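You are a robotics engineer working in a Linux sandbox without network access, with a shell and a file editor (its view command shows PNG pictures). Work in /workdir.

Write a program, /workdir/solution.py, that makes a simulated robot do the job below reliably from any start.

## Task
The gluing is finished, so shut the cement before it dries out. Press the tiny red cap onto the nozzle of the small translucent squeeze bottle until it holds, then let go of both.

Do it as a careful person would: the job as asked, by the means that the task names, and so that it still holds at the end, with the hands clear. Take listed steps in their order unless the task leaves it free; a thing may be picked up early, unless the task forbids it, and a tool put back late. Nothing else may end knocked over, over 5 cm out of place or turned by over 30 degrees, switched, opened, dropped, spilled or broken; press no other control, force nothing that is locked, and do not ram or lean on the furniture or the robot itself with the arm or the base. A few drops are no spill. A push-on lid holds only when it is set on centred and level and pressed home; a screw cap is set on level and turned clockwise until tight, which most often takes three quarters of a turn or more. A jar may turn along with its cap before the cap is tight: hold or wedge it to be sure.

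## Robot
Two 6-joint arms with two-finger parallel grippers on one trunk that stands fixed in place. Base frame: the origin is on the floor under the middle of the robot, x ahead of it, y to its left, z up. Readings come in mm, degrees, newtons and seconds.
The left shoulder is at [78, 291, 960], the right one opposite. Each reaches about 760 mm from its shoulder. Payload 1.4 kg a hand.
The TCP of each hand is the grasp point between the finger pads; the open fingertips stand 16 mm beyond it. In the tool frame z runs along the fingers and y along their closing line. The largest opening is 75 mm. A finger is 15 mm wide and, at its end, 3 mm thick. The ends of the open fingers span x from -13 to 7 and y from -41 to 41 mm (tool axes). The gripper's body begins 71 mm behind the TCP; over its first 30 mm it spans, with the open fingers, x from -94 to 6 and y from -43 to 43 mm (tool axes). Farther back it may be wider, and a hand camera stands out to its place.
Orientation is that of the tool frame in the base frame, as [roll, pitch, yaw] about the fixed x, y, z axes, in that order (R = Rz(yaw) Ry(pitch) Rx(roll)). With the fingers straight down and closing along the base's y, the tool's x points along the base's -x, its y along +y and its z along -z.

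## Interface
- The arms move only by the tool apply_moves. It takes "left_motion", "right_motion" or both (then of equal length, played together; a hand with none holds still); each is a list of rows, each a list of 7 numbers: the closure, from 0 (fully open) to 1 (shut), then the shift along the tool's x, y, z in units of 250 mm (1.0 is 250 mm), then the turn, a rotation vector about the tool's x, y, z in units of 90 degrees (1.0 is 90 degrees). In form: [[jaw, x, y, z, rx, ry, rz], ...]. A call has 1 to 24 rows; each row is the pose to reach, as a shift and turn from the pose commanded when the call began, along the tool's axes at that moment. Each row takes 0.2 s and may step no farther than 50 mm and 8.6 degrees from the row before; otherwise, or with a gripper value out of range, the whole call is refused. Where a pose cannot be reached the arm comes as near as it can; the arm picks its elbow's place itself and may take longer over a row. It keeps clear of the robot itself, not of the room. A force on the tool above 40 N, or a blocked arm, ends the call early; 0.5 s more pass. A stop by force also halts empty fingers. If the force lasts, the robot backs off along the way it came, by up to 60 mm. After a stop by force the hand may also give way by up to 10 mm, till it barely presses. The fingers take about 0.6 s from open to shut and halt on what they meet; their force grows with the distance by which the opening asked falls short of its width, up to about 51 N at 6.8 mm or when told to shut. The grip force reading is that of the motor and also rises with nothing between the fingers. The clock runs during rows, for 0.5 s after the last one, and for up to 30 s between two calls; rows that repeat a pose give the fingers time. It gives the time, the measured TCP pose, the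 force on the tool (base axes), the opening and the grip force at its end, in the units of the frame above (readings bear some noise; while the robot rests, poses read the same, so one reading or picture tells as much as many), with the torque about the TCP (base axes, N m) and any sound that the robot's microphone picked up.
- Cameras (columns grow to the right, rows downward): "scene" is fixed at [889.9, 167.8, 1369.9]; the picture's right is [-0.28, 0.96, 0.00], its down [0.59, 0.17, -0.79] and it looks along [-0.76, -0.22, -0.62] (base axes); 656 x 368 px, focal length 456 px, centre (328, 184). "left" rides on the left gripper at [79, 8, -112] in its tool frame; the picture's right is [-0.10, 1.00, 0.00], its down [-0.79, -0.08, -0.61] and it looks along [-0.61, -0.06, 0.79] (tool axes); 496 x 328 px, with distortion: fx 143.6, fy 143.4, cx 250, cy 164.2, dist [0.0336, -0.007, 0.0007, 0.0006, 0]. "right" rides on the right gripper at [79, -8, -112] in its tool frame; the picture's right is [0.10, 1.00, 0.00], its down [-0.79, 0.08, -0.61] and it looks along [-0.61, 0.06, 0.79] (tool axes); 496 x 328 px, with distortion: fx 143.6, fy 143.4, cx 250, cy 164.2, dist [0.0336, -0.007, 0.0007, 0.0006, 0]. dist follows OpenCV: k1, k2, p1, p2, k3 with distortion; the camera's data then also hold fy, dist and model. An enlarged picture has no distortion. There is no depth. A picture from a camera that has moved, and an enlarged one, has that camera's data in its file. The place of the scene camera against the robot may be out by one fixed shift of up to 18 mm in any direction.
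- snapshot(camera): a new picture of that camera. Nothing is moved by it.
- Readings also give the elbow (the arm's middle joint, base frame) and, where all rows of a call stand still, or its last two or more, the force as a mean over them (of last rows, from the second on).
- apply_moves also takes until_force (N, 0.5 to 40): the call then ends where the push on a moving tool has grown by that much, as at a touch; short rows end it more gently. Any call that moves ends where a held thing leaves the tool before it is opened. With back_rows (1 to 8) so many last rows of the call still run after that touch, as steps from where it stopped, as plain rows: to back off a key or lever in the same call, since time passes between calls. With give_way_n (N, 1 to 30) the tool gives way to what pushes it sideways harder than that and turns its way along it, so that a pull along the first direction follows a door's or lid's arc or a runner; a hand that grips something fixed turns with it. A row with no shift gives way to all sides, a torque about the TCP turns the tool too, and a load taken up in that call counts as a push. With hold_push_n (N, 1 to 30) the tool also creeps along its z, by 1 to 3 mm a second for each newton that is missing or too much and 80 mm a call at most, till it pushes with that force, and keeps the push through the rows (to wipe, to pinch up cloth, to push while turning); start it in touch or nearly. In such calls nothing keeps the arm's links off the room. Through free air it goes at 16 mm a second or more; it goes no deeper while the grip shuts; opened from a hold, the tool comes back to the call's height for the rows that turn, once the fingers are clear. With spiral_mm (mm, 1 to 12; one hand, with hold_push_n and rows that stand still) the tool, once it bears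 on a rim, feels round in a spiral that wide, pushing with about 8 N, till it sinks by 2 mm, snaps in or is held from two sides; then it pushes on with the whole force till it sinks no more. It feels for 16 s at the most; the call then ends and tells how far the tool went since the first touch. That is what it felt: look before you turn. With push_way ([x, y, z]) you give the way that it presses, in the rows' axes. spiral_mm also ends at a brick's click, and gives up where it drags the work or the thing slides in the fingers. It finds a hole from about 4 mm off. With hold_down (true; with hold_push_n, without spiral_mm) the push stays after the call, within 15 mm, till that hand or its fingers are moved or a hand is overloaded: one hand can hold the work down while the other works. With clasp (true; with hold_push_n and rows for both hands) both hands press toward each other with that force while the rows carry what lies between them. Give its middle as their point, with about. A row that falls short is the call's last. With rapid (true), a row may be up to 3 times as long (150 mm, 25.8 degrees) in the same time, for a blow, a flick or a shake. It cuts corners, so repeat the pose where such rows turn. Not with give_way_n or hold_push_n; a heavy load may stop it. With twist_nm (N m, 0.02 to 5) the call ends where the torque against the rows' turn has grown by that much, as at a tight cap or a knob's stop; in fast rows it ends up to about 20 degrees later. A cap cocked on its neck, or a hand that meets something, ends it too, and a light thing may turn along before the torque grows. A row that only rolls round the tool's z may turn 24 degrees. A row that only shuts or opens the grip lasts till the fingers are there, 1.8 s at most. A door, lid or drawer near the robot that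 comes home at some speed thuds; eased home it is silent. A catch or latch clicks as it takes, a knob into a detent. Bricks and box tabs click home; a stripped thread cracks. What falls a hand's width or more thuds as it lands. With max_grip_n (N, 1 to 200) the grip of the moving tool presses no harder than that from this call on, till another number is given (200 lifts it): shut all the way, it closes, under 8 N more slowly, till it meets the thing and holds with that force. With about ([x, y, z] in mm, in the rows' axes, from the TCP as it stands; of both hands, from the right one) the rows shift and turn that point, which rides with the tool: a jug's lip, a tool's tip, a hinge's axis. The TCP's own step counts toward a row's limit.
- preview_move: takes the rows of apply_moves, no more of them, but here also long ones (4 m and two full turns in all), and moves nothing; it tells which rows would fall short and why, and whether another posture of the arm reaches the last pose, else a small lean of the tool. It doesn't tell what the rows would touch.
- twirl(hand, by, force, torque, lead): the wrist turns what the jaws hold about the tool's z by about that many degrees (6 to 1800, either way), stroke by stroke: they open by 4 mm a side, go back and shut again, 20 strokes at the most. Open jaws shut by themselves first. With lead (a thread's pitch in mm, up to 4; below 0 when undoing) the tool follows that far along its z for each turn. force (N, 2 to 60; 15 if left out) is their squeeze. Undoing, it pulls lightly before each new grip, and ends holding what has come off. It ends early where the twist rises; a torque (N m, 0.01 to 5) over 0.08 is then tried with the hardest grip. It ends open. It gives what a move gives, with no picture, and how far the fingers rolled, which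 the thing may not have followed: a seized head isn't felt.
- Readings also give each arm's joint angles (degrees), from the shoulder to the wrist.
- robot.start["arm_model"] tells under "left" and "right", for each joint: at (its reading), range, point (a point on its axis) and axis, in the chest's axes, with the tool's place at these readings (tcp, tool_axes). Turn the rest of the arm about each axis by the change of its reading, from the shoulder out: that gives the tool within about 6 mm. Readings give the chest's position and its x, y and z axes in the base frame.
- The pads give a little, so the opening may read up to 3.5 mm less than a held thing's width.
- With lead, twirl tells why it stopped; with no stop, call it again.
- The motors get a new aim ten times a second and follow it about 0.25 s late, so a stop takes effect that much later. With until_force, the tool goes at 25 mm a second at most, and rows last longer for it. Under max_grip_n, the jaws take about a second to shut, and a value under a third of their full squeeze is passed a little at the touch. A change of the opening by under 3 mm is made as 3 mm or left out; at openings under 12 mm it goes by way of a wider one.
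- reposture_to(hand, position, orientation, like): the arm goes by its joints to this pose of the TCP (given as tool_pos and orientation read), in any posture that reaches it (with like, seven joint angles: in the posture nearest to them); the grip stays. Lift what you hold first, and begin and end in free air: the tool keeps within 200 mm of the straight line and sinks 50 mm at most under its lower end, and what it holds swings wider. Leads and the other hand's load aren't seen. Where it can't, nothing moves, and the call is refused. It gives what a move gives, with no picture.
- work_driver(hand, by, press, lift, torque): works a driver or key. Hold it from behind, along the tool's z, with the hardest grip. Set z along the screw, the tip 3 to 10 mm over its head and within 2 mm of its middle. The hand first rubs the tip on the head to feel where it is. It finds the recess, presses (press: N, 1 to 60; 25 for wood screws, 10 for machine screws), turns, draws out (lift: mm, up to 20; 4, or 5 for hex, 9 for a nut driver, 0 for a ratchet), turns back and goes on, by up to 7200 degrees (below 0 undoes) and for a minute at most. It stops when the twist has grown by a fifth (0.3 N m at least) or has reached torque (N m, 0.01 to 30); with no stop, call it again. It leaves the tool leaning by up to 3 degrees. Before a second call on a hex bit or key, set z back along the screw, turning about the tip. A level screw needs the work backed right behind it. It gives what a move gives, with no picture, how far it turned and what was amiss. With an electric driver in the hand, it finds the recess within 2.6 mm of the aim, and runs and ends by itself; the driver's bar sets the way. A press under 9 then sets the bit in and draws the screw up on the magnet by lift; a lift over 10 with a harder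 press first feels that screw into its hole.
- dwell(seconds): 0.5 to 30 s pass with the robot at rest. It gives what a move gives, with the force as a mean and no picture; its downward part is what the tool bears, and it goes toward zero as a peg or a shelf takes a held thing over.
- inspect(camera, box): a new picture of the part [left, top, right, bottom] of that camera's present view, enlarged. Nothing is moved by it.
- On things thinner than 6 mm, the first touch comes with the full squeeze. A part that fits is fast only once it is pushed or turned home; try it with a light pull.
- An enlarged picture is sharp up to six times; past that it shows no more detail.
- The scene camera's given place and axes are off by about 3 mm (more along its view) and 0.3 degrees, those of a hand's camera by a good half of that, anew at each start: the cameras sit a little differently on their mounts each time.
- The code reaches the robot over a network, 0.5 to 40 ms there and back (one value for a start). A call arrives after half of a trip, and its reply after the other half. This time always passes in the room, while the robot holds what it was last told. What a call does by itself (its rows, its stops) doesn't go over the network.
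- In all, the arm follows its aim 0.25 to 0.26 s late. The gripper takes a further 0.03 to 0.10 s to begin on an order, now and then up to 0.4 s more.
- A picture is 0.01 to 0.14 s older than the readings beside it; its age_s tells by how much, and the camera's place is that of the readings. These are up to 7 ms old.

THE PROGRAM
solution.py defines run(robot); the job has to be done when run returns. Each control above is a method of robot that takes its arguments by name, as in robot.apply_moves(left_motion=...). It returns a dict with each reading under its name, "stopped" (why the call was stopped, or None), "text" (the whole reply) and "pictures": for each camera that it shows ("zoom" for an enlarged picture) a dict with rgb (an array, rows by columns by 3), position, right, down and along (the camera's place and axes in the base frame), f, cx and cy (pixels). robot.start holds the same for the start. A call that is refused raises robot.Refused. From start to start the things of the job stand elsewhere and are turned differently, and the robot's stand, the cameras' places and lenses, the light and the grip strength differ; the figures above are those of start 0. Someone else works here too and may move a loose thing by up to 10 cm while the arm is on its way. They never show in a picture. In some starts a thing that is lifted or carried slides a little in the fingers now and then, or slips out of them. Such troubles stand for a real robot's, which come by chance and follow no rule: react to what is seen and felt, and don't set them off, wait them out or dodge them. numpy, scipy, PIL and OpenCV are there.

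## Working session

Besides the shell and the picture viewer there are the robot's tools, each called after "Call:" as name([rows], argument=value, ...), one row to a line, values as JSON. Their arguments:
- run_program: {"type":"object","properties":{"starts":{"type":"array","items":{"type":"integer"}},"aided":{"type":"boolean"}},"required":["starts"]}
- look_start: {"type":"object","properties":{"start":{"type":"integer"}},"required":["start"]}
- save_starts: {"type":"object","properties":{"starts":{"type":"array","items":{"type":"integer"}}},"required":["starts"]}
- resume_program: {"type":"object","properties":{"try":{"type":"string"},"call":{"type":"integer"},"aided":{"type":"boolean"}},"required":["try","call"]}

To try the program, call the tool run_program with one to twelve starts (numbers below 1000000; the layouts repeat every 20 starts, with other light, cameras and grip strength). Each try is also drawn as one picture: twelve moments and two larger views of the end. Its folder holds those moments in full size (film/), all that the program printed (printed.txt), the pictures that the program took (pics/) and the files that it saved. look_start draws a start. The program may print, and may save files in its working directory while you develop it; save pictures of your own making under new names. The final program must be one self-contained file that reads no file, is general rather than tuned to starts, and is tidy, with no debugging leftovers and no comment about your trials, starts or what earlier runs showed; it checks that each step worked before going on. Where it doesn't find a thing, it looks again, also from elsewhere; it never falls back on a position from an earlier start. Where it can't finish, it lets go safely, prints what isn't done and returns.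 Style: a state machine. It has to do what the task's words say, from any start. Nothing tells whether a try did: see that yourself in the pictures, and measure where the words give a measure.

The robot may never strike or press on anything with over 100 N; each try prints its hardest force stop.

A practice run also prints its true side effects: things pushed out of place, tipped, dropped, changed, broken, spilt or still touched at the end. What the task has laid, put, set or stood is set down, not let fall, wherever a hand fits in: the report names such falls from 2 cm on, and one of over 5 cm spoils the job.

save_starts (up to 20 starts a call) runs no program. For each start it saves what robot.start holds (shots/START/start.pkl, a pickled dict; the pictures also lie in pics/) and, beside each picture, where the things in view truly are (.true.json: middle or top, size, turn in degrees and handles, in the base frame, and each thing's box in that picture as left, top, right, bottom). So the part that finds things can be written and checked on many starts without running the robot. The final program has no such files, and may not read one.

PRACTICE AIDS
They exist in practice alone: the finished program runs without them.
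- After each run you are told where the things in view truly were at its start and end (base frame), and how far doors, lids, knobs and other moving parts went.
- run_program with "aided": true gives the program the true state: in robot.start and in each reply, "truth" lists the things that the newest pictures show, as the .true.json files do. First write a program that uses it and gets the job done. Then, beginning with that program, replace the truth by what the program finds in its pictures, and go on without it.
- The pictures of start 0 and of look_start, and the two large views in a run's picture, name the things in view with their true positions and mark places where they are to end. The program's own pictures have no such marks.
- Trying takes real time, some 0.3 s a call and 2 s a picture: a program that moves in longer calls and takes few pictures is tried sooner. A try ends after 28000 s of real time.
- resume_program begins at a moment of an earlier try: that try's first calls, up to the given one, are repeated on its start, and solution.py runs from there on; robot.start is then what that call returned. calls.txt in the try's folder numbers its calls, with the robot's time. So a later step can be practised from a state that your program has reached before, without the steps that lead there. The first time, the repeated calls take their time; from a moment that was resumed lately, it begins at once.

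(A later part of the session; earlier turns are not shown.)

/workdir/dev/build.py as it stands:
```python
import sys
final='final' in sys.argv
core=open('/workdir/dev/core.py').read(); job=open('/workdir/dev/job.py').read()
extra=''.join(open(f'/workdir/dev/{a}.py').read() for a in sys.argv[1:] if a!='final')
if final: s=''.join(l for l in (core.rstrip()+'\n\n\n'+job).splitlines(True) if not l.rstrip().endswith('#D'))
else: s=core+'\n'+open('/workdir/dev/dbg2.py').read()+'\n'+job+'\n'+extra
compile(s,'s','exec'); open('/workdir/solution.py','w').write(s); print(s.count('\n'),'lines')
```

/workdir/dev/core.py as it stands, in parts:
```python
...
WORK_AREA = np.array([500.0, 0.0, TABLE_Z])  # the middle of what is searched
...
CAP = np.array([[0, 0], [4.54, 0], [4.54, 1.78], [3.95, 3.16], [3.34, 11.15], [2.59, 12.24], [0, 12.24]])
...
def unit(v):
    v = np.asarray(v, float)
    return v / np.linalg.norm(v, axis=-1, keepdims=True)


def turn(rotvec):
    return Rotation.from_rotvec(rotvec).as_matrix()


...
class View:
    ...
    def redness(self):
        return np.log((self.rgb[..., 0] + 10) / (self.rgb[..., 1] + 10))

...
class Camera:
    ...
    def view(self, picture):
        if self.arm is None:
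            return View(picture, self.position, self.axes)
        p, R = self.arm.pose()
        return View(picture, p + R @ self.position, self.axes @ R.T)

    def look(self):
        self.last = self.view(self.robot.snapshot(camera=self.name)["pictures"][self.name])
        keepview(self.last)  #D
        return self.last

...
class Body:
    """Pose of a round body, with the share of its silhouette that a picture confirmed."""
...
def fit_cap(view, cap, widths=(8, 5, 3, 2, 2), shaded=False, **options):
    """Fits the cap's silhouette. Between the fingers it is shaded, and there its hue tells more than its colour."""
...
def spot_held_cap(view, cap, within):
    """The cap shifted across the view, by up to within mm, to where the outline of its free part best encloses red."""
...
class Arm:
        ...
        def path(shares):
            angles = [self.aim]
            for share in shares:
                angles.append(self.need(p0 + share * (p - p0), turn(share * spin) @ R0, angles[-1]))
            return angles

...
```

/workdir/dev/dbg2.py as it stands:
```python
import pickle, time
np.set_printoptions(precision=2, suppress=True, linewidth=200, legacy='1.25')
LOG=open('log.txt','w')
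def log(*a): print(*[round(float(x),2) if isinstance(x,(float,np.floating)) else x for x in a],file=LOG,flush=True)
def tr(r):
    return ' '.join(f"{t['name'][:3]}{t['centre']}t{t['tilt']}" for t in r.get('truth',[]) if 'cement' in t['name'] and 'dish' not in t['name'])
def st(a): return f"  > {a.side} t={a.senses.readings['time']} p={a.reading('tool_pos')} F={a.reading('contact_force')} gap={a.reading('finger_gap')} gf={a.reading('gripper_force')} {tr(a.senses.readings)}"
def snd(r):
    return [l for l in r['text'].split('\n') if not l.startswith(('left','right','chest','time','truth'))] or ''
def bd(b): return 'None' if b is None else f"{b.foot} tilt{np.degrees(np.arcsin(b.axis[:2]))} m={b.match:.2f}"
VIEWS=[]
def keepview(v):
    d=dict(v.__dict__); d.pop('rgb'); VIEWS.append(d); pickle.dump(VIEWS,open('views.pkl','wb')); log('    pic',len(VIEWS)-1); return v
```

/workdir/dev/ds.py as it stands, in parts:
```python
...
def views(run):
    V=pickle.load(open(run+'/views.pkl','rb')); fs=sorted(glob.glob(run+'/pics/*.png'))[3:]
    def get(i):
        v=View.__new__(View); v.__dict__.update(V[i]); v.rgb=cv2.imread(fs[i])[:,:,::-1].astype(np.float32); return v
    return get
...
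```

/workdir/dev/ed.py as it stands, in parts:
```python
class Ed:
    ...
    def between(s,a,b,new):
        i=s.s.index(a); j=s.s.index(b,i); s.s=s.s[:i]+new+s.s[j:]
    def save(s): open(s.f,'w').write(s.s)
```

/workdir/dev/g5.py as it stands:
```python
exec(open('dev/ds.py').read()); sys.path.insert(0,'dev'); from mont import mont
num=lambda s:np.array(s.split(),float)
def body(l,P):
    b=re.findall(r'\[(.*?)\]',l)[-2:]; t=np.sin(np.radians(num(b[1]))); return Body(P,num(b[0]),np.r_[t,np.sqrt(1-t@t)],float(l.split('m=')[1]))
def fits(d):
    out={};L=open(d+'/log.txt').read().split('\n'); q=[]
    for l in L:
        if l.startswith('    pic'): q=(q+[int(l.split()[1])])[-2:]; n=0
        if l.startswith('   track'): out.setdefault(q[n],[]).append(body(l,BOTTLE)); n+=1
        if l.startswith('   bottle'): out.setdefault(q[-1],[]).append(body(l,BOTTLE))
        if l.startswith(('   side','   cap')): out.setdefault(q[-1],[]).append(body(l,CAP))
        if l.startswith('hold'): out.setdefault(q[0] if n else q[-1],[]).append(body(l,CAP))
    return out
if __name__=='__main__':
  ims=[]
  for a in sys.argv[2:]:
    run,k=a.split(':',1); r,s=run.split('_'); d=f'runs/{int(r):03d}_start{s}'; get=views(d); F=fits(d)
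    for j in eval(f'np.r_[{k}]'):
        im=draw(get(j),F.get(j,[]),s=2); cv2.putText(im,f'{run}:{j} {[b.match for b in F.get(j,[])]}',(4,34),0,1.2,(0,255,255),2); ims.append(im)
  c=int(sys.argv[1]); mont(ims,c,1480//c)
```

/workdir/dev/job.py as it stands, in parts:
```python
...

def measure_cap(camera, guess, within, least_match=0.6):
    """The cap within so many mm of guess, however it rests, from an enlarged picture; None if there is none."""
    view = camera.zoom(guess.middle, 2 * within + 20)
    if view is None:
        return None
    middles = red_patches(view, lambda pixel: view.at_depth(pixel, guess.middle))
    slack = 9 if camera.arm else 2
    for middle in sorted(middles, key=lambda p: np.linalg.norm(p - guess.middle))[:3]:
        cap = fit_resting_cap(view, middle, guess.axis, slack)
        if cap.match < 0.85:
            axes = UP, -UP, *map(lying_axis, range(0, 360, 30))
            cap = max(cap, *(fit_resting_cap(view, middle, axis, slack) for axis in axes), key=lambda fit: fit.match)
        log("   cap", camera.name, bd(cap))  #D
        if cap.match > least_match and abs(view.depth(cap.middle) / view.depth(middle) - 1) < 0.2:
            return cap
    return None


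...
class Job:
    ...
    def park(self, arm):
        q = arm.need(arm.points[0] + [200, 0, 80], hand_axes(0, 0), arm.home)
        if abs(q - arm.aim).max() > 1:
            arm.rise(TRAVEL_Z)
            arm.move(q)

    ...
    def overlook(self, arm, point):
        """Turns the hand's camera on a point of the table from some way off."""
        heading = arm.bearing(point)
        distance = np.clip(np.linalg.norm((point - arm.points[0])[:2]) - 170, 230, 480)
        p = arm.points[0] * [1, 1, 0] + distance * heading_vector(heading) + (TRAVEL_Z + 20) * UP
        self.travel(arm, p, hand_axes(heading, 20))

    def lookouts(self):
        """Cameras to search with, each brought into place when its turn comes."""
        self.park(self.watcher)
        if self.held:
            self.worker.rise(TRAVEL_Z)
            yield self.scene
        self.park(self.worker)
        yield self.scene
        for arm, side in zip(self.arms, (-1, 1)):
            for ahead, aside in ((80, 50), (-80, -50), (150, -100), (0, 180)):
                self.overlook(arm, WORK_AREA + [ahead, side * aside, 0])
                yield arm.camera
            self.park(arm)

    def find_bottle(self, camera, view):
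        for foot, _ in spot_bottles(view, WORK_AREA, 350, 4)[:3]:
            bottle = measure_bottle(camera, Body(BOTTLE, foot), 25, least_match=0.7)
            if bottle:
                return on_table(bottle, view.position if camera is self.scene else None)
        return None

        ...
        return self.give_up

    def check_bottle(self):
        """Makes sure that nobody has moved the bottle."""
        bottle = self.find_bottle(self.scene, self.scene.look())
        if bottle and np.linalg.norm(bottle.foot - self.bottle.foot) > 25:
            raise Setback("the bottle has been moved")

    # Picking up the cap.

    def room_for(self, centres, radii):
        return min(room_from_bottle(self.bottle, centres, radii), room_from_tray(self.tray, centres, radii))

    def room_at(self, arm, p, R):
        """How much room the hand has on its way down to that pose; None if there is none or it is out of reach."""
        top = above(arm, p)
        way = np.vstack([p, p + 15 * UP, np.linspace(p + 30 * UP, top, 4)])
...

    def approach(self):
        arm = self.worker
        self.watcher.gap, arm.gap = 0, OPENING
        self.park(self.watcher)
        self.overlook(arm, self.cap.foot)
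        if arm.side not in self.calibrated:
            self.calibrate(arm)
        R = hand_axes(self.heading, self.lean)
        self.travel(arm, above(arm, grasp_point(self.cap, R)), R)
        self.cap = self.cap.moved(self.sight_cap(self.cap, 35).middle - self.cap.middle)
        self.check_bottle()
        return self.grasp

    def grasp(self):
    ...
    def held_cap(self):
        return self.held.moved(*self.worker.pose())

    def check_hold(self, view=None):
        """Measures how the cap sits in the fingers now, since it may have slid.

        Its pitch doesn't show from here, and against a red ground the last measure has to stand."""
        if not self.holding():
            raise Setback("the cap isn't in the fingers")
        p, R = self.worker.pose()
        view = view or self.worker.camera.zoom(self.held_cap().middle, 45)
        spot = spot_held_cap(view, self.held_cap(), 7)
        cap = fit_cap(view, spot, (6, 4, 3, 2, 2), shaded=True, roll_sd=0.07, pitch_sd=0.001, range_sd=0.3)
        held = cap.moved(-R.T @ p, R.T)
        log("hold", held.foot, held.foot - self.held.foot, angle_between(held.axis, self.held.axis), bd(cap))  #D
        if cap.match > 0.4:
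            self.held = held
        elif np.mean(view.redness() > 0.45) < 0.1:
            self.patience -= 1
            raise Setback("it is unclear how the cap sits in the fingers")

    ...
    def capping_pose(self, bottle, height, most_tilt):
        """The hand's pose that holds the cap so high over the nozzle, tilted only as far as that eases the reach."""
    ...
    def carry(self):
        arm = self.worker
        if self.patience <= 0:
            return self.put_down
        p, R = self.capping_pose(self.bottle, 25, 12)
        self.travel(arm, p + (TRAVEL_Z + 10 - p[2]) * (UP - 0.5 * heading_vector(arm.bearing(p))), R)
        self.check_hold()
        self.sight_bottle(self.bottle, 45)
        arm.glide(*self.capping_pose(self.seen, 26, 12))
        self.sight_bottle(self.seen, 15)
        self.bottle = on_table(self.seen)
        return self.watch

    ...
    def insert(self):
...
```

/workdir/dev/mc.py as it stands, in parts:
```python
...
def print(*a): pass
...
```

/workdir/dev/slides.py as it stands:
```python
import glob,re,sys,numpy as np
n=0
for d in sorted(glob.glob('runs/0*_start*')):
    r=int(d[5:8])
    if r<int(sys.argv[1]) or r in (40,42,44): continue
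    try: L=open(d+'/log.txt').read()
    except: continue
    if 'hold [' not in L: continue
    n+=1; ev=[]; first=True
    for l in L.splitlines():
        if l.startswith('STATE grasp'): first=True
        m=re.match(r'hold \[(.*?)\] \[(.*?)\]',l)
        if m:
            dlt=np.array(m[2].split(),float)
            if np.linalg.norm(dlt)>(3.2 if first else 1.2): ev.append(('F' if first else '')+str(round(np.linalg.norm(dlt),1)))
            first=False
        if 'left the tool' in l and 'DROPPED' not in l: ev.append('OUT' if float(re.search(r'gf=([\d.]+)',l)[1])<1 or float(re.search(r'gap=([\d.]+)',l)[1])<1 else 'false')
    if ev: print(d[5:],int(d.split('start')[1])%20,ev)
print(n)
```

```bash
cd /workdir; cat > /tmp/e.py <<'EOF'
import sys; sys.path.insert(0,'dev'); from ed import Ed
e=Ed('dev/job.py')
e.between('''        for arm, side in zip(self.arms, (-1, 1)):''','''    def find_bottle''','''        for ahead, aside in ((80, 50), (-80, -50), (150, -100), (0, 180)):
            for arm, side in zip(self.arms, (-1, 1)):
                self.overlook(arm, WORK_AREA + [ahead, side * aside, 0])
                yield from (self.scene, arm.camera)
                self.park(arm)

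''')
e.between('''    def check_bottle(self):''','''    # Picking up the cap.''','')
e.rep('''        self.check_bottle()
        return self.grasp
''','''        bottle = self.find_bottle(self.scene, self.scene.look())
        if bottle and np.linalg.norm(bottle.foot - self.bottle.foot) > 25:
            log("BOTTLE MOVED", bd(bottle))  #D
            self.bottle = bottle
            return self.plan
        return self.grasp
''')
e.rep('''    def approach(self):
''','''    def approach(self):
        """Goes to above the cap, and makes sure that neither it nor the bottle has been moved meanwhile."""
''')
e.rep('np.mean(view.redness() > 0.45) < 0.1:','np.mean(view.redness() > 0.45) < 0.06:')
e.save()
EOF
python3 /tmp/e.py && python3 dev/build.py; sed -n '/def lookouts/,/def find_bottle/p;/def approach/,/def grasp(/p' dev/job.py
```

```text
1316 lines
    def lookouts(self):
        """Cameras to search with, each brought into place when its turn comes."""
        self.park(self.watcher)
        if self.held:
            self.worker.rise(TRAVEL_Z)
            yield self.scene
        self.park(self.worker)
        yield self.scene
        for ahead, aside in ((80, 50), (-80, -50), (150, -100), (0, 180)):
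            for arm, side in zip(self.arms, (-1, 1)):
                self.overlook(arm, WORK_AREA + [ahead, side * aside, 0])
                yield from (self.scene, arm.camera)
                self.park(arm)

    def find_bottle(self, camera, view):
    def approach(self):
        """Goes to above the cap, and makes sure that neither it nor the bottle has been moved meanwhile."""
        arm = self.worker
        self.watcher.gap, arm.gap = 0, OPENING
        self.park(self.watcher)
        self.overlook(arm, self.cap.foot)
        if arm.side not in self.calibrated:
            self.calibrate(arm)
        R = hand_axes(self.heading, self.lean)
        self.travel(arm, above(arm, grasp_point(self.cap, R)), R)
        self.cap = self.cap.moved(self.sight_cap(self.cap, 35).middle - self.cap.middle)
        bottle = self.find_bottle(self.scene, self.scene.look())
        if bottle and np.linalg.norm(bottle.foot - self.bottle.foot) > 25:
            log("BOTTLE MOVED", bd(bottle))  #D
            self.bottle = bottle
            return self.plan
        return self.grasp

    def grasp(self):
```

```bash
cd /workdir; cat > /tmp/e.py <<'EOF'
import sys; sys.path.insert(0,'dev'); from ed import Ed
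e=Ed('dev/job.py')
e.rep('''        p, R = self.capping_pose(self.bottle, 25, 12)
''','''        self.park(self.watcher)
        p, R = self.capping_pose(self.bottle, 25, 12)
''')
e.save()
EOF
python3 /tmp/e.py && python3 dev/build.py
```

```text
1317 lines
```

Call:
run_program(starts=[409,122,19,34,348,26,32,125,429,428,433,435], aided=true)

```text
start 409: the program ran to its end; ended at 113 s after 78 calls; force stops 0; side effects: none; picture: runs/051_start409/film.png
truly, at the start (base frame, mm): squeeze bottle of plastic cement middle [613.0, 101.0, 791.0], turned 117.0 degrees; sponge middle [375.0, 658.0, 769.0]; square yellow-rimmed tray middle [504.0, 310.0, 760.0], turned -42.0 degrees; lid middle [583.0, 689.0, 996.0], turned -45.0 degrees; drinking bottle middle [583.0, 689.0, 879.0], turned -45.0 degrees
truly, at the end (base frame, mm): squeeze bottle of plastic cement middle [614.0, 101.0, 791.0], turned 117.0 degrees; square yellow-rimmed tray middle [504.0, 310.0, 760.0], turned -42.0 degrees; red cap of the cement bottle middle [614.0, 101.0, 834.0], turned -32.0 degrees; sponge middle [375.0, 658.0, 769.0]
The cap is pressed onto the bottle.

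start 122: the program ran to its end; ended at 92 s after 69 calls; force stops 0; side effects: none; picture: runs/051_start122/film.png
truly, at the start (base frame, mm): squeeze bottle of plastic cement middle [475.0, 2.0, 791.0], turned -86.0 degrees; red cap of the cement bottle middle [573.0, -49.0, 756.0], turned -45.0 degrees; square yellow-rimmed tray middle [469.0, 346.0, 760.0], turned -42.0 degrees
truly, at the end (base frame, mm): squeeze bottle of plastic cement middle [475.0, 2.0, 791.0], turned -86.0 degrees; square yellow-rimmed tray middle [469.0, 346.0, 760.0], turned -42.0 degrees; red cap of the cement bottle middle [475.0, 2.0, 834.0], turned -37.0 degrees
The cap is pressed onto the bottle.

start 19: the program ran to its end; ended at 113 s after 84 calls; force stops 0; side effects: none; picture: runs/051_start19/film.png
truly, at the start (base frame, mm): squeeze bottle of plastic cement middle [435.0, -76.0, 791.0], turned -91.0 degrees; square yellow-rimmed tray middle [469.0, 275.0, 760.0], turned -42.0 degrees
truly, at the end (base frame, mm): squeeze bottle of plastic cement middle [436.0, -75.0, 791.0], turned -91.0 degrees; square yellow-rimmed tray middle [469.0, 275.0, 760.0], turned -42.0 degrees; red cap of the cement bottle middle [436.0, -75.0, 834.0], turned -36.0 degrees; sponge middle [339.0, 622.0, 769.0]; mobile phone middle [612.0, 429.0, 754.0], turned 23.0 degrees
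The cap is pressed onto the bottle.

start 34: the program ran to its end; ended at 91 s after 68 calls; force stops 0; side effects: none; picture: runs/051_start34/film.png
truly, at the start (base frame, mm): squeeze bottle of plastic cement middle [512.0, -7.0, 791.0], turned -169.0 degrees; square yellow-rimmed tray middle [433.0, 310.0, 760.0], turned -42.0 degrees; red cap of the cement bottle middle [537.0, -85.0, 756.0], turned -45.0 degrees; plain-headed moulding middle [653.0, 55.0, 754.0], turned -20.0 degrees; cone peg middle [659.0, -42.0, 752.0], turned -165.0 degrees; cone peg middle [676.0, -48.0, 752.0], turned 15.0 degrees; cone peg middle [681.0, -65.0, 752.0], turned 115.0 degrees
truly, at the end (base frame, mm): squeeze bottle of plastic cement middle [512.0, -7.0, 791.0], turned -169.0 degrees; square yellow-rimmed tray middle [433.0, 310.0, 760.0], turned -42.0 degrees; red cap of the cement bottle middle [512.0, -7.0, 834.0], turned -58.0 degrees; sponge middle [304.0, 658.0, 769.0]; mobile phone middle [577.0, 464.0, 754.0], turned 23.0 degrees
The cap is pressed onto the bottle.

start 348: the program ran to its end; ended at 111 s after 73 calls; force stops 0; side effects: none; picture: runs/051_start348/film.png
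truly, at the start (base frame, mm): squeeze bottle of plastic cement middle [639.0, 30.0, 791.0], turned 175.0 degrees; square yellow-rimmed tray middle [540.0, 346.0, 760.0], turned -42.0 degrees; red cap of the cement bottle middle [643.0, -49.0, 756.0], turned -45.0 degrees
truly, at the end (base frame, mm): squeeze bottle of plastic cement middle [640.0, 30.0, 791.0], turned 175.0 degrees; square yellow-rimmed tray middle [540.0, 346.0, 760.0], turned -42.0 degrees
Setback in grasp: it is unclear how the cap sits in the fingers.
The cap is pressed onto the bottle.

start 26: the program ran to its end; ended at 95 s after 69 calls; force stops 0; side effects: none; picture: runs/051_start26/film.png
truly, at the start (base frame, mm): squeeze bottle of plastic cement middle [414.0, -19.0, 791.0], turned -83.0 degrees; red cap of the cement bottle middle [537.0, -85.0, 756.0], turned -45.0 degrees; square yellow-rimmed tray middle [433.0, 311.0, 760.0], turned -42.0 degrees
truly, at the end (base frame, mm): squeeze bottle of plastic cement middle [414.0, -19.0, 791.0], turned -83.0 degrees; square yellow-rimmed tray middle [433.0, 311.0, 760.0], turned -42.0 degrees; red cap of the cement bottle middle [414.0, -19.0, 834.0], turned -35.0 degrees; sponge middle [304.0, 658.0, 769.0]; mobile phone middle [577.0, 464.0, 754.0], turned 23.0 degrees
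The cap is pressed onto the bottle.

start 32: the program ran to its end; ended at 179 s after 121 calls; force stops 0; side effects: none; picture: runs/051_start32/film.png
truly, at the start (base frame, mm): squeeze bottle of plastic cement middle [466.0, 8.0, 791.0], turned 62.0 degrees; square yellow-rimmed tray middle [469.0, 275.0, 760.0], turned -42.0 degrees; red cap of the cement bottle middle [573.0, -120.0, 756.0], turned -45.0 degrees
truly, at the end (base frame, mm): squeeze bottle of plastic cement middle [466.0, 8.0, 791.0], turned 62.0 degrees; square yellow-rimmed tray middle [469.0, 275.0, 760.0], turned -42.0 degrees; red cap of the cement bottle middle [466.0, 8.0, 834.0], turned 52.0 degrees; sponge middle [339.0, 622.0, 769.0]; mobile phone middle [612.0, 429.0, 754.0], turned 23.0 degrees
Setback in carry: the right arm stopped short.
The cap is pressed onto the bottle.

start 125: the program ran to its end; ended at 79 s after 55 calls; force stops 0; side effects: none; picture: runs/051_start125/film.png
truly, at the start (base frame, mm): squeeze bottle of plastic cement middle [368.0, 53.0, 791.0], turned -22.0 degrees; square yellow-rimmed tray middle [469.0, 275.0, 760.0], turned -42.0 degrees
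truly, at the end (base frame, mm): squeeze bottle of plastic cement middle [368.0, 53.0, 791.0], turned -22.0 degrees; red cap of the cement bottle middle [368.0, 53.0, 834.0], turned -15.0 degrees; square yellow-rimmed tray middle [469.0, 275.0, 760.0], turned -42.0 degrees; sponge middle [339.0, 622.0, 769.0]; mobile phone middle [612.0, 429.0, 754.0], turned 23.0 degrees
The cap is pressed onto the bottle.

start 429: the program ran to its end; ended at 106 s after 68 calls; force stops 0; side effects: none; picture: runs/051_start429/film.png
truly, at the start (base frame, mm): squeeze bottle of plastic cement middle [613.0, 101.0, 791.0], turned 117.0 degrees; square yellow-rimmed tray middle [504.0, 310.0, 760.0], turned -42.0 degrees; red cap of the cement bottle middle [608.0, -85.0, 756.0], turned -45.0 degrees
truly, at the end (base frame, mm): squeeze bottle of plastic cement middle [613.0, 101.0, 791.0], turned 117.0 degrees; square yellow-rimmed tray middle [504.0, 310.0, 760.0], turned -42.0 degrees; red cap of the cement bottle middle [613.0, 101.0, 834.0], turned -34.0 degrees; sponge middle [375.0, 658.0, 769.0]
The cap is pressed onto the bottle.

start 428: the program ran to its end; ended at 90 s after 60 calls; force stops 0; side effects: none; picture: runs/051_start428/film.png
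truly, at the start (base frame, mm): squeeze bottle of plastic cement middle [639.0, 30.0, 791.0], turned 175.0 degrees; square yellow-rimmed tray middle [539.0, 346.0, 760.0], turned -42.0 degrees
truly, at the end (base frame, mm): squeeze bottle of plastic cement middle [639.0, 30.0, 791.0], turned 175.0 degrees; square yellow-rimmed tray middle [539.0, 346.0, 760.0], turned -42.0 degrees
truly, parts that move: thumb key of the lighter slides from 0 (shut) to 5 (open) mm: -0 at the start, -0 to -0 on the way, -0 at the end
The cap is pressed onto the bottle.

start 433: the program ran to its end; ended at 101 s after 67 calls; force stops 0; side effects: none; picture: runs/051_start433/film.png
truly, at the start (base frame, mm): squeeze bottle of plastic cement middle [513.0, -103.0, 791.0], turned -153.0 degrees; red cap of the cement bottle middle [573.0, -120.0, 756.0], turned -45.0 degrees; square yellow-rimmed tray middle [469.0, 275.0, 760.0], turned -42.0 degrees
truly, at the end (base frame, mm): squeeze bottle of plastic cement middle [515.0, -103.0, 791.0], turned -154.0 degrees; square yellow-rimmed tray middle [469.0, 275.0, 760.0], turned -42.0 degrees; red cap of the cement bottle middle [515.0, -103.0, 834.0], turned -25.0 degrees; sponge middle [339.0, 622.0, 769.0]; mobile phone middle [612.0, 429.0, 754.0], turned 23.0 degrees
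The cap is pressed onto the bottle.

start 435: the program ran to its end; ended at 88 s after 57 calls; force stops 0; side effects: none; picture: runs/051_start435/film.png
truly, at the start (base frame, mm): squeeze bottle of plastic cement middle [530.0, -102.0, 791.0], turned 80.0 degrees; square yellow-rimmed tray middle [504.0, 310.0, 760.0], turned -42.0 degrees
truly, at the end (base frame, mm): squeeze bottle of plastic cement middle [532.0, -101.0, 791.0], turned 80.0 degrees; square yellow-rimmed tray middle [504.0, 310.0, 760.0], turned -42.0 degrees; red cap of the cement bottle middle [532.0, -101.0, 834.0], turned -54.0 degrees; sponge middle [375.0, 658.0, 769.0]
The cap is pressed onto the bottle.
```

```bash
cd /workdir; grep -B12 -A14 "SETBACK" runs/051_start348/log.txt | cut -c1-190; echo; grep -B9 -A3 "SETBACK" runs/051_start32/log.txt | cut -c1-280; echo; sed -n 1,22p runs/051_start19/log.txt | cut -c1-150; python3 dev/slides.py 41 | tail -40
```

```text
    pic 15
   cap right [644.42 -45.13 768.33] tilt[-8.09 -0.92] m=0.94
grasp [-0.51 -0.28  1.35] [-1.53 -1.27 -3.81]
  > right t=36.8 p=[637.1 -47.9 784.8] F=[ 3.   2.2 -0.6] gap=22.4 gf=0.0 squ[639.0, 30.0, 791.0]t0 red[643.0, -49.0, 756.0]t0  
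   elbow 74.45 74.36
    pic 16
   cap right [644.49 -44.61 768.4 ] tilt[-8.37 -1.34] m=0.99
grasp [-0.62  0.9   1.01] [-1.88 -0.83 -3.76]
  > right t=38.0 p=[636.9 -48.4 784.3] F=[-0.7  0.1  0. ] gap=7.7 gf=15.5 squ[639.0, 30.0, 791.0]t0 red[644.0, -51.0, 757.0]t4  
  > right t=39.3 p=[631.7 -50.4 797.4] F=[ 0.8  0.9 -2.4] gap=7.7 gf=15.6 squ[639.0, 30.0, 791.0]t0 red[639.0, -53.0, 769.0]t4  
    pic 17
hold [ 7.38 -0.13 15.93] [-0.72 -1.04 -0.44] 1.59 [639.13 -48.17 781.65] tilt[-7.55  0.76] m=0.39
SETBACK it is unclear how the cap sits in the fingers 
STATE recover
STATE survey
  > right t=41.7 p=[632.8 -48.9 876.6] F=[ 0.5  0.3 -2.5] gap=7.7 gf=15.1 squ[639.0, 30.0, 791.0]t0 red[640.0, -53.0, 848.0]t5  
    pic 18
    pic 19
   bottle scene 0.24 [543.74 280.62 752.16] tilt[ 2.83 -4.32] m=0.43
    pic 20
   bottle scene 0.15 [813.19  52.78 711.07] tilt[-0.23 -1.63] m=0.39
    pic 21
   bottle scene 0.22 [456.5  353.99 723.38] tilt[3.39 2.25] m=0.35
survey None None
  > right t=45.7 p=[ 487.2 -211.8  945.3] F=[3.1 0.8 0. ] gap=7.7 gf=16.3 squ[639.0, 30.0, 791.0]t0  
  > right t=49.2 p=[ 261.6 -300.5  997.7] F=[ 1.2 -0.6  1.6] gap=7.7 gf=15.4 squ[639.0, 30.0, 791.0]t0  
    pic 22

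grasp [-1.05 -0.02 -0.55] [-2.02 -1.08 -2.77]
  > right t=31.5 p=[ 571.9 -124.5  765.8] F=[1.5 0.4 0.3] gap=6.8 gf=43.2 squ[466.0, 8.0, 791.0]t0 red[573.0, -120.0, 756.0]t1  
  > right t=33.5 p=[ 564.8 -126.6  780.2] F=[-0.9  0.1 -3.2] gap=7.1 gf=18.8 squ[466.0, 8.0, 791.0]t0 red[566.0, -123.0, 770.0]t1  
    pic 16
hold [ 9.05  0.03 17.43] [-0.02 -0.01 -0.09] 0.35 [ 566.23 -125.11  760.67] tilt[ 3.67 -1.71] m=0.87
STATE carry
pose 0.0 lean 35.72
  > right t=36.0 p=[ 565.5 -126.7  866. ] F=[ 0.2 -0.4 -0.3] gap=5.0 gf=0.1 squ[466.0, 8.0, 791.0]t0 red[548.0, -93.0, 754.0]t96 ['heard: thud', 'stopped in row 8 (right hand): the held thing left the tool; the commanded pose is now the measured one'] 
still   > right t=36.7 p=[ 565.5 -126.5  866. ] F=[-0.3  1.1  0.1] gap=5.0 gf=0.0 squ[466.0, 8.0, 791.0]t0 red[472.0, -81.0, 754.0]t96
SETBACK the right arm stopped short 
STATE recover
STATE release
  > right t=37.8 p=[ 565.4 -126.4  866. ] F=[0.8 0.5 0. ] gap=22.0 gf=0.0 squ[466.0, 8.0, 791.0]t0 red[548.0, -85.0, 754.0]t96  

STATE survey
  > left t=4.2 p=[260.8 301.4 999.3] F=[ 2.4 -1.   1.8] gap=75.0 gf=0.0 squ[435.0, -76.0, 791.0]t0  
  > right t=6.9 p=[ 260.9 -299.1  999.4] F=[3.3 1.1 0.6] gap=75.0 gf=0.0 squ[435.0, -76.0, 791.0]t0  
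    pic 0
    pic 1
   bottle scene 0.89 [440.65 -72.99 747.55] tilt[ 0.21 -0.19] m=0.92
      bore 0.74 [-0.04  0.53]
    pic 2
   bottle scene 0.9 [439.55 -72.53 746.13] tilt[-0.2  -0.02] m=0.93
      bore 0.8 [-0.01  0.62]
    pic 3
    pic 4
survey None [442.52 -73.7  750.  ] tilt[0. 0.] m=0.91
  > right t=11.5 p=[ 424.1 -125.7  911.2] F=[-2.5 -2.7 -0.9] gap=75.0 gf=0.0 squ[435.0, -76.0, 791.0]t0  
    pic 5
    pic 6
   bottle scene 0.9 [439.9  -72.7  746.52] tilt[-0.24  0.  ] m=0.93
      bore 0.76 [-0.01  0.7 ]
    pic 7
    pic 8
survey None [442.52 -73.7  750.  ] tilt[0. 0.] m=0.91
    pic 9
041_start220 0 ['1.4', 'false', '1.8']
041_start242 2 ['OUT']
045_start337 17 ['4.4']
046_start355 15 ['5.1', 'false']
047_start372 12 ['7.9']
049_start393 13 ['5.2', 'OUT', 'OUT']
049_start395 15 ['4.3', '4.2']
049_start398 18 ['OUT', 'false']
050_start393 13 ['7.2', '5.0', '5.3', '5.1', '6.3', '5.2', '5.6', '5.5', '5.9', '6.2', '4.3']
050_start395 15 ['5.1', '5.7', '5.7', '4.9', '5.1', '4.8', '4.3']
050_start410 10 ['OUT']
051_start32 12 ['OUT']
104
```

```bash
cd /workdir; grep "^hold" runs/051_start348/log.txt | cut -c1-130; python3 - <<'EOF'
import glob,re,numpy as np
ms=[]
for f in glob.glob('runs/04[1-9]*/log.txt')+glob.glob('runs/05*/log.txt'):
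    for l in open(f):
        if l.startswith('hold'):
            sh=np.array(re.findall(r'\[(.*?)\]',l)[1].split(),float); ms.append((float(l.split('m=')[1]),np.linalg.norm(sh),f[5:17]))
print(np.percentile([m[0] for m in ms],[1,2,5,10,25,50,75]),len(ms))
for m in sorted(ms)[:45]: print(m[0],round(m[1],1),m[2],end=' | ')
EOF
python3 dev/g5.py 2 51_348:17,16
```

```text
hold [ 7.38 -0.13 15.93] [-0.72 -1.04 -0.44] 1.59 [639.13 -48.17 781.65] tilt[-7.55  0.76] m=0.39
hold [ 7.53 -0.06 16.03] [-0.56 -0.97 -0.34] 2.39 [619.13  18.14 891.14] tilt[-4.24  0.34] m=0.43
hold [ 7.25 -0.03 15.83] [-0.29  0.03 -0.21] 5.16 [641.01  38.17 872.12] tilt[-4.97 -6.14] m=0.72
hold [ 7.25 -0.01 15.87] [0.   0.03 0.04] 0.89 [640.39  36.85 855.32] tilt[-7.79 -2.77] m=0.61
hold [ 7.18  0.02 15.83] [-0.07  0.02 -0.04] 0.43 [641.02  36.43 848.35] tilt[-7.99 -3.18] m=0.59
[0.1974 0.284  0.497  0.57   0.63   0.69   0.75  ] 675
0.15 5.2 049_start393 | 0.15 7.2 050_start393 | 0.17 5.9 050_start393 | 0.17 6.3 050_start393 | 0.18 5.6 050_start393 | 0.18 6.2 050_start393 | 0.19 5.5 050_start393 | 0.2 4.2 049_start395 | 0.2 4.3 049_start395 | 0.2 5.1 050_start393 | 0.2 5.3 050_start393 | 0.22 5.2 050_start393 | 0.24 5.1 050_start395 | 0.26 5.7 050_start395 | 0.31 4.3 050_start395 | 0.32 4.8 050_start395 | 0.32 5.0 050_start393 | 0.34 5.1 050_start395 | 0.35 0.5 050_start395 | 0.35 5.7 050_start395 | 0.36 4.9 050_start395 | 0.39 1.3 051_start348 | 0.4 4.3 050_start393 | 0.41 0.2 050_start395 | 0.43 1.2 051_start348 | 0.44 0.1 047_start368 | 0.45 1.2 045_start328 | 0.46 0.1 047_start368 | 0.46 0.4 047_start368 | 0.47 0.1 043_start311 | 0.48 1.3 047_start368 | 0.49 0.4 043_start311 | 0.49 0.5 050_start393 | 0.49 0.8 049_start382 | 0.5 0.1 045_start331 | 0.5 0.1 043_start307 | 0.5 4.4 045_start337 | 0.51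 0.0 049_start382 | 0.51 0.1 046_start349 | 0.52 0.3 049_start382 | 0.52 1.8 049_start392 | 0.53 0.1 047_start368 | 0.53 0.1 049_start395 | 0.53 0.2 043_start307 | 0.54 0.0 046_start349 | 
```

View /tmp/a.png

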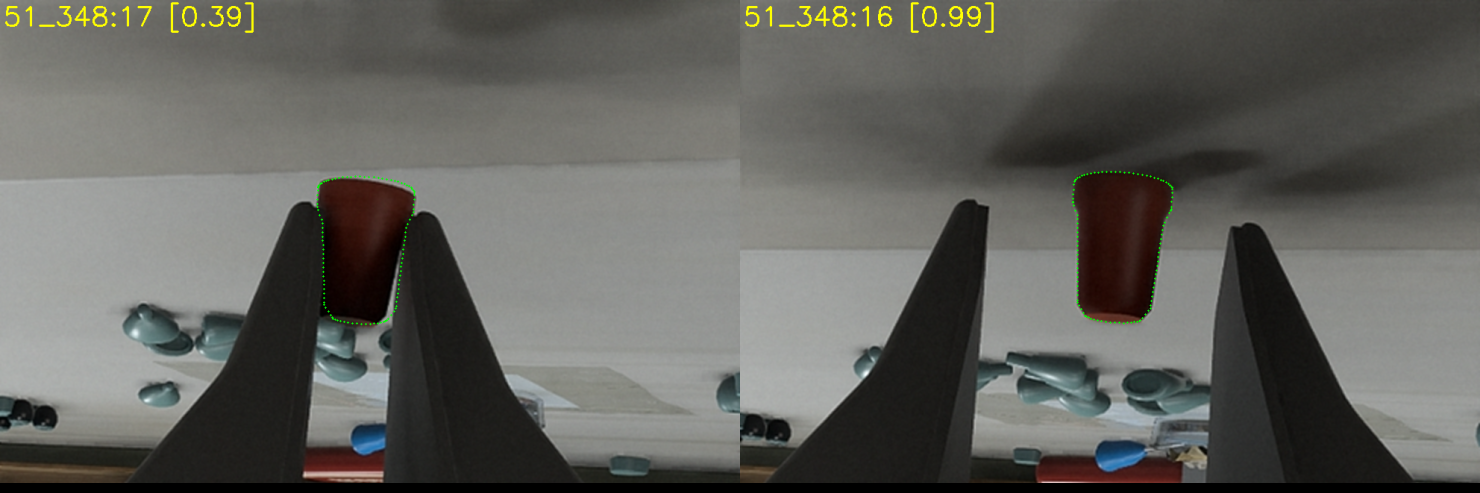

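```bash
cd /workdir; cat > dev/m3.py <<'EOF'
exec(open('dev/g5.py').read().split("if __name__=='__main__':\n  ims")[0])
out=[]
for d in sorted(glob.glob('runs/04[5-9]_*')+glob.glob('runs/05*')):
    get=views(d); L=open(d+'/log.txt').read().split('\n'); q=[]; n=0
    for l in L:
        if l.startswith('    pic'): q=(q+[int(l.split()[1])])[-2:]; n=0
        if l.startswith('   track'): n+=1
        if l.startswith('hold'):
            c=body(l,CAP)
            if c.match>0.56 or c.match<0.33: continue
            v=get(q[0] if n else q[-1]); sight=unit(c.middle-v.position); r=[]
            for roll in (0,-0.09,0.09):
                T=turn(sight*roll); t=Body(CAP,c.foot+3*c.axis-3*T@c.axis,T@c.axis)
                f=fit_cap(v,t,(6,4,3,2,2),shaded=True,roll_sd=0.07,pitch_sd=0.001,range_sd=0.3)
                r.append((round(f.match,2),round(float(np.degrees(np.cross(c.axis,f.axis)@sight)),1),round(float(np.linalg.norm(f.foot-c.foot)),2)))
            print(d[5:],c.match,[tuple(map(float,x)) for x in r])
EOF
python3 dev/m3.py | awk 'NR%2==1 || /348/' | head -50
```

```text
045_start321 0.55 [(0.56, -0.0, 0.2), (0.57, -0.1, 0.22), (0.56, 0.1, 0.18)]
045_start328 0.45 [(0.46, -0.0, 0.07), (0.48, -0.3, 0.07), (0.67, 5.2, 0.25)]
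045_start331 0.5 [(0.5, -0.1, 0.08), (0.49, -0.8, 0.05), (0.53, 0.3, 0.11)]
045_start337 0.5 [(0.49, 0.0, 0.07), (0.51, -0.1, 0.08), (0.5, 0.1, 0.08)]
046_start349 0.55 [(0.63, -1.0, 0.07), (0.63, -1.5, 0.08), (0.55, 0.5, 0.03)]
046_start349 0.55 [(0.55, -0.0, 0.03), (0.63, -1.1, 0.07), (0.54, 0.4, 0.02)]
047_start368 0.46 [(0.44, -0.0, 0.02), (0.45, -0.1, 0.03), (0.6, 5.2, 0.12)]
047_start368 0.53 [(0.52, -0.1, 0.03), (0.49, -0.6, 0.05), (0.55, 5.1, 0.2)]
047_start369 0.55 [(0.56, 0.2, 0.02), (0.55, -0.1, 0.02), (0.54, 0.5, 0.03)]
047_start378 0.56 [(0.55, -0.1, 0.02), (0.58, -0.5, 0.07), (0.59, 1.9, 0.09)]
048_start388 0.55 [(0.57, -0.1, 0.11), (0.56, -0.6, 0.14), (0.54, 0.1, 0.11)]
049_start382 0.52 [(0.52, -0.0, 0.03), (0.51, -0.1, 0.02), (0.51, 0.1, 0.03)]
049_start382 0.51 [(0.51, -0.0, 0.0), (0.5, -0.5, 0.02), (0.53, 0.2, 0.01)]
049_start392 0.52 [(0.52, -0.0, 0.1), (0.52, -0.7, 0.14), (0.51, 0.3, 0.05)]
049_start395 0.53 [(0.52, 0.1, 0.04), (0.52, -0.8, 0.08), (0.53, 0.4, 0.05)]
050_start393 0.4 [(0.4, -0.0, 0.01), (0.37, -0.2, 0.03), (0.4, 0.3, 0.04)]
050_start395 0.36 [(0.36, 0.3, 0.05), (0.33, -1.5, 0.16), (0.36, 1.6, 0.15)]
050_start395 0.35 [(0.35, -0.1, 0.01), (0.36, -0.3, 0.04), (0.41, 4.1, 0.03)]
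050_start406 0.56 [(0.56, 0.0, 0.11), (0.56, -0.1, 0.11), (0.55, 0.1, 0.11)]
051_start348 0.39 [(0.38, 0.3, 0.11), (0.39, 0.1, 0.06), (0.61, 6.1, 0.31)]
051_start348 0.43 [(0.4, -0.2, 0.07), (0.44, -3.1, 0.21), (0.63, 6.0, 0.4)]
```

```bash
cd /workdir; cat > /tmp/e.py <<'EOF'
import sys; sys.path.insert(0,'dev'); from ed import Ed
e=Ed('dev/job.py')
e.rep('''        spot = spot_held_cap(view, self.held_cap(), 7)
        cap = fit_cap(view, spot, (6, 4, 3, 2, 2), shaded=True, roll_sd=0.07, pitch_sd=0.001, range_sd=0.3)
''','''        cap = fit_held_cap(view, spot_held_cap(view, self.held_cap(), 7))
''')
e.rep('''def measure_cap(camera''','''def fit_held_cap(view, spot):
    """The cap fitted between the fingers. Being a cone, it may have rolled till it lies flat on either pad."""
    def fit(roll):
        axis = turn(unit(spot.middle - view.position) * roll) @ spot.axis
        cap = Body(CAP, spot.foot + 3 * (spot.axis - axis), axis)
        return fit_cap(view, cap, (6, 4, 3, 2, 2), shaded=True, roll_sd=0.07, pitch_sd=0.001, range_sd=0.3)

    cap = fit(0)
    return cap if cap.match > 0.55 else max(cap, fit(-0.09), fit(0.09), key=lambda other: other.match)


def measure_cap(camera''')
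e.rep("if cap.match > 0.4:\n            self.held = held","if cap.match > 0.43:\n            self.held = held")
e.save()
EOF
python3 /tmp/e.py && python3 dev/build.py
```

```text
1327 lines
```

Call:
run_program(starts=[348,368,440,441,442,443,444,445,446,447,450,451], aided=true)

```text
start 348: the program ran to its end; ended at 99 s after 72 calls; force stops 0; side effects: none; picture: runs/052_start348/film.png
truly, at the start (base frame, mm): squeeze bottle of plastic cement middle [639.0, 30.0, 791.0], turned 175.0 degrees; square yellow-rimmed tray middle [540.0, 346.0, 760.0], turned -42.0 degrees; red cap of the cement bottle middle [643.0, -49.0, 756.0], turned -45.0 degrees
truly, at the end (base frame, mm): squeeze bottle of plastic cement middle [639.0, 30.0, 791.0], turned 175.0 degrees; square yellow-rimmed tray middle [540.0, 346.0, 760.0], turned -42.0 degrees
The cap is pressed onto the bottle.

start 368: the program ran to its end; ended at 107 s after 75 calls; force stops 0; side effects: none; picture: runs/052_start368/film.png
truly, at the start (base frame, mm): squeeze bottle of plastic cement middle [639.0, 30.0, 791.0], turned 175.0 degrees; square yellow-rimmed tray middle [539.0, 346.0, 760.0], turned -42.0 degrees; red cap of the cement bottle middle [643.0, -49.0, 756.0], turned -45.0 degrees
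truly, at the end (base frame, mm): squeeze bottle of plastic cement middle [639.0, 30.0, 791.0], turned 175.0 degrees; square yellow-rimmed tray middle [539.0, 346.0, 760.0], turned -42.0 degrees
Setback in insert: the cap didn't slide onto the nozzle.
The cap is pressed onto the bottle.

start 440: the program ran to its end; ended at 83 s after 57 calls; force stops 0; side effects: none; picture: runs/052_start440/film.png
truly, at the start (base frame, mm): squeeze bottle of plastic cement middle [337.0, 43.0, 791.0], turned 175.0 degrees; square yellow-rimmed tray middle [469.0, 346.0, 760.0], turned -42.0 degrees
truly, at the end (base frame, mm): squeeze bottle of plastic cement middle [338.0, 44.0, 791.0], turned 175.0 degrees; red cap of the cement bottle middle [338.0, 44.0, 834.0], turned -23.0 degrees; square yellow-rimmed tray middle [469.0, 346.0, 760.0], turned -42.0 degrees
The cap is pressed onto the bottle.

start 441: the program ran to its end; ended at 96 s after 64 calls; force stops 0; side effects: none; picture: runs/052_start441/film.png
truly, at the start (base frame, mm): squeeze bottle of plastic cement middle [409.0, -22.0, 791.0], turned 127.0 degrees; square yellow-rimmed tray middle [469.0, 346.0, 760.0], turned -42.0 degrees; red cap of the cement bottle middle [573.0, -49.0, 756.0], turned -45.0 degrees; plain-headed moulding middle [688.0, 90.0, 754.0], turned -20.0 degrees
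truly, at the end (base frame, mm): squeeze bottle of plastic cement middle [410.0, -22.0, 791.0], turned 126.0 degrees; square yellow-rimmed tray middle [469.0, 346.0, 760.0], turned -42.0 degrees; red cap of the cement bottle middle [410.0, -22.0, 834.0], turned -33.0 degrees
The cap is pressed onto the bottle.

start 442: the program ran to its end; ended at 93 s after 58 calls; force stops 0; side effects: none; picture: runs/052_start442/film.png
truly, at the start (base frame, mm): squeeze bottle of plastic cement middle [475.0, 2.0, 791.0], turned -86.0 degrees; square yellow-rimmed tray middle [469.0, 346.0, 760.0], turned -42.0 degrees; red cap of the cement bottle middle [573.0, -49.0, 756.0], turned -45.0 degrees
truly, at the end (base frame, mm): squeeze bottle of plastic cement middle [476.0, 2.0, 791.0], turned -86.0 degrees; square yellow-rimmed tray middle [469.0, 346.0, 760.0], turned -42.0 degrees; red cap of the cement bottle middle [476.0, 2.0, 834.0], turned -36.0 degrees
The cap is pressed onto the bottle.

start 443: the program ran to its end; ended at 94 s after 58 calls; force stops 0; side effects: none; picture: runs/052_start443/film.png
truly, at the start (base frame, mm): squeeze bottle of plastic cement middle [556.0, 18.0, 791.0], turned 150.0 degrees; red cap of the cement bottle middle [608.0, -14.0, 756.0], turned -45.0 degrees; square yellow-rimmed tray middle [504.0, 381.0, 760.0], turned -42.0 degrees
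truly, at the end (base frame, mm): squeeze bottle of plastic cement middle [557.0, 19.0, 791.0], turned 151.0 degrees; square yellow-rimmed tray middle [504.0, 381.0, 760.0], turned -42.0 degrees; red cap of the cement bottle middle [557.0, 19.0, 834.0], turned -90.0 degrees
The cap is pressed onto the bottle.

start 444: the program ran to its end; ended at 94 s after 68 calls; force stops 0; side effects: none; picture: runs/052_start444/film.png
truly, at the start (base frame, mm): squeeze bottle of plastic cement middle [342.0, 26.0, 791.0], turned -171.0 degrees; square yellow-rimmed tray middle [433.0, 381.0, 760.0], turned -42.0 degrees
truly, at the end (base frame, mm): squeeze bottle of plastic cement middle [342.0, 26.0, 791.0], turned -171.0 degrees; square yellow-rimmed tray middle [433.0, 381.0, 760.0], turned -42.0 degrees; red cap of the cement bottle middle [342.0, 26.0, 834.0], turned -26.0 degrees
The cap is pressed onto the bottle.

start 445: the program ran to its end; ended at 85 s after 56 calls; force stops 0; side effects: none; picture: runs/052_start445/film.png
truly, at the start (base frame, mm): squeeze bottle of plastic cement middle [368.0, 53.0, 791.0], turned -22.0 degrees; square yellow-rimmed tray middle [469.0, 275.0, 760.0], turned -42.0 degrees; red cap of the cement bottle middle [573.0, -120.0, 756.0], turned -45.0 degrees
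truly, at the end (base frame, mm): squeeze bottle of plastic cement middle [369.0, 53.0, 791.0], turned -22.0 degrees; red cap of the cement bottle middle [369.0, 53.0, 834.0], turned -18.0 degrees; square yellow-rimmed tray middle [469.0, 275.0, 760.0], turned -42.0 degrees; sponge middle [339.0, 622.0, 769.0]; mobile phone middle [612.0, 429.0, 754.0], turned 23.0 degrees
The cap is pressed onto the bottle.

start 446: the program ran to its end; ended at 84 s after 54 calls; force stops 0; side effects: none; picture: runs/052_start446/film.png
truly, at the start (base frame, mm): squeeze bottle of plastic cement middle [414.0, -19.0, 791.0], turned -83.0 degrees; square yellow-rimmed tray middle [433.0, 310.0, 760.0], turned -42.0 degrees; red cap of the cement bottle middle [537.0, -85.0, 756.0], turned -45.0 degrees
truly, at the end (base frame, mm): squeeze bottle of plastic cement middle [414.0, -19.0, 791.0], turned -83.0 degrees; square yellow-rimmed tray middle [433.0, 310.0, 760.0], turned -42.0 degrees; red cap of the cement bottle middle [414.0, -19.0, 834.0], turned -30.0 degrees; sponge middle [304.0, 658.0, 769.0]; mobile phone middle [577.0, 464.0, 754.0], turned 23.0 degrees
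truly, parts that move: thumb key of the lighter slides from 0 (shut) to 5 (open) mm: -0 at the start, -0 to -0 on the way, -0 at the end
The cap is pressed onto the bottle.

start 447: the program ran to its end; ended at 106 s after 76 calls; force stops 0; side effects: none; picture: runs/052_start447/film.png
truly, at the start (base frame, mm): squeeze bottle of plastic cement middle [419.0, 18.0, 791.0], turned 110.0 degrees; square yellow-rimmed tray middle [469.0, 416.0, 760.0], turned -42.0 degrees
truly, at the end (base frame, mm): squeeze bottle of plastic cement middle [420.0, 18.0, 791.0], turned 110.0 degrees; square yellow-rimmed tray middle [469.0, 416.0, 760.0], turned -42.0 degrees; red cap of the cement bottle middle [420.0, 18.0, 834.0], turned -36.0 degrees
The cap is pressed onto the bottle.

start 450: the program ran to its end; ended at 94 s after 63 calls; force stops 0; side effects: none; picture: runs/052_start450/film.png
truly, at the start (base frame, mm): squeeze bottle of plastic cement middle [363.0, 31.0, 791.0], turned -114.0 degrees; square yellow-rimmed tray middle [504.0, 311.0, 760.0], turned -42.0 degrees
truly, at the end (base frame, mm): squeeze bottle of plastic cement middle [363.0, 31.0, 791.0], turned -114.0 degrees; red cap of the cement bottle middle [363.0, 31.0, 834.0], turned -20.0 degrees; square yellow-rimmed tray middle [504.0, 311.0, 760.0], turned -42.0 degrees; sponge middle [375.0, 658.0, 769.0]
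The cap is pressed onto the bottle.

start 451: the program ran to its end; ended at 89 s after 61 calls; force stops 0; side effects: none; picture: runs/052_start451/film.png
truly, at the start (base frame, mm): squeeze bottle of plastic cement middle [384.0, -9.0, 791.0], turned 61.0 degrees; square yellow-rimmed tray middle [433.0, 311.0, 760.0], turned -42.0 degrees; red cap of the cement bottle middle [537.0, -85.0, 756.0], turned -45.0 degrees
truly, at the end (base frame, mm): squeeze bottle of plastic cement middle [384.0, -9.0, 791.0], turned 61.0 degrees; square yellow-rimmed tray middle [433.0, 311.0, 760.0], turned -42.0 degrees; red cap of the cement bottle middle [384.0, -9.0, 834.0], turned -30.0 degrees; sponge middle [304.0, 658.0, 769.0]; mobile phone middle [577.0, 464.0, 754.0], turned 23.0 degrees
The cap is pressed onto the bottle.
```

```bash
cd /workdir; cp dev/core.py dev/core_v8.py; cp dev/job.py dev/job_v8.py; python3 dev/build.py x11
```

```text
1365 lines
```

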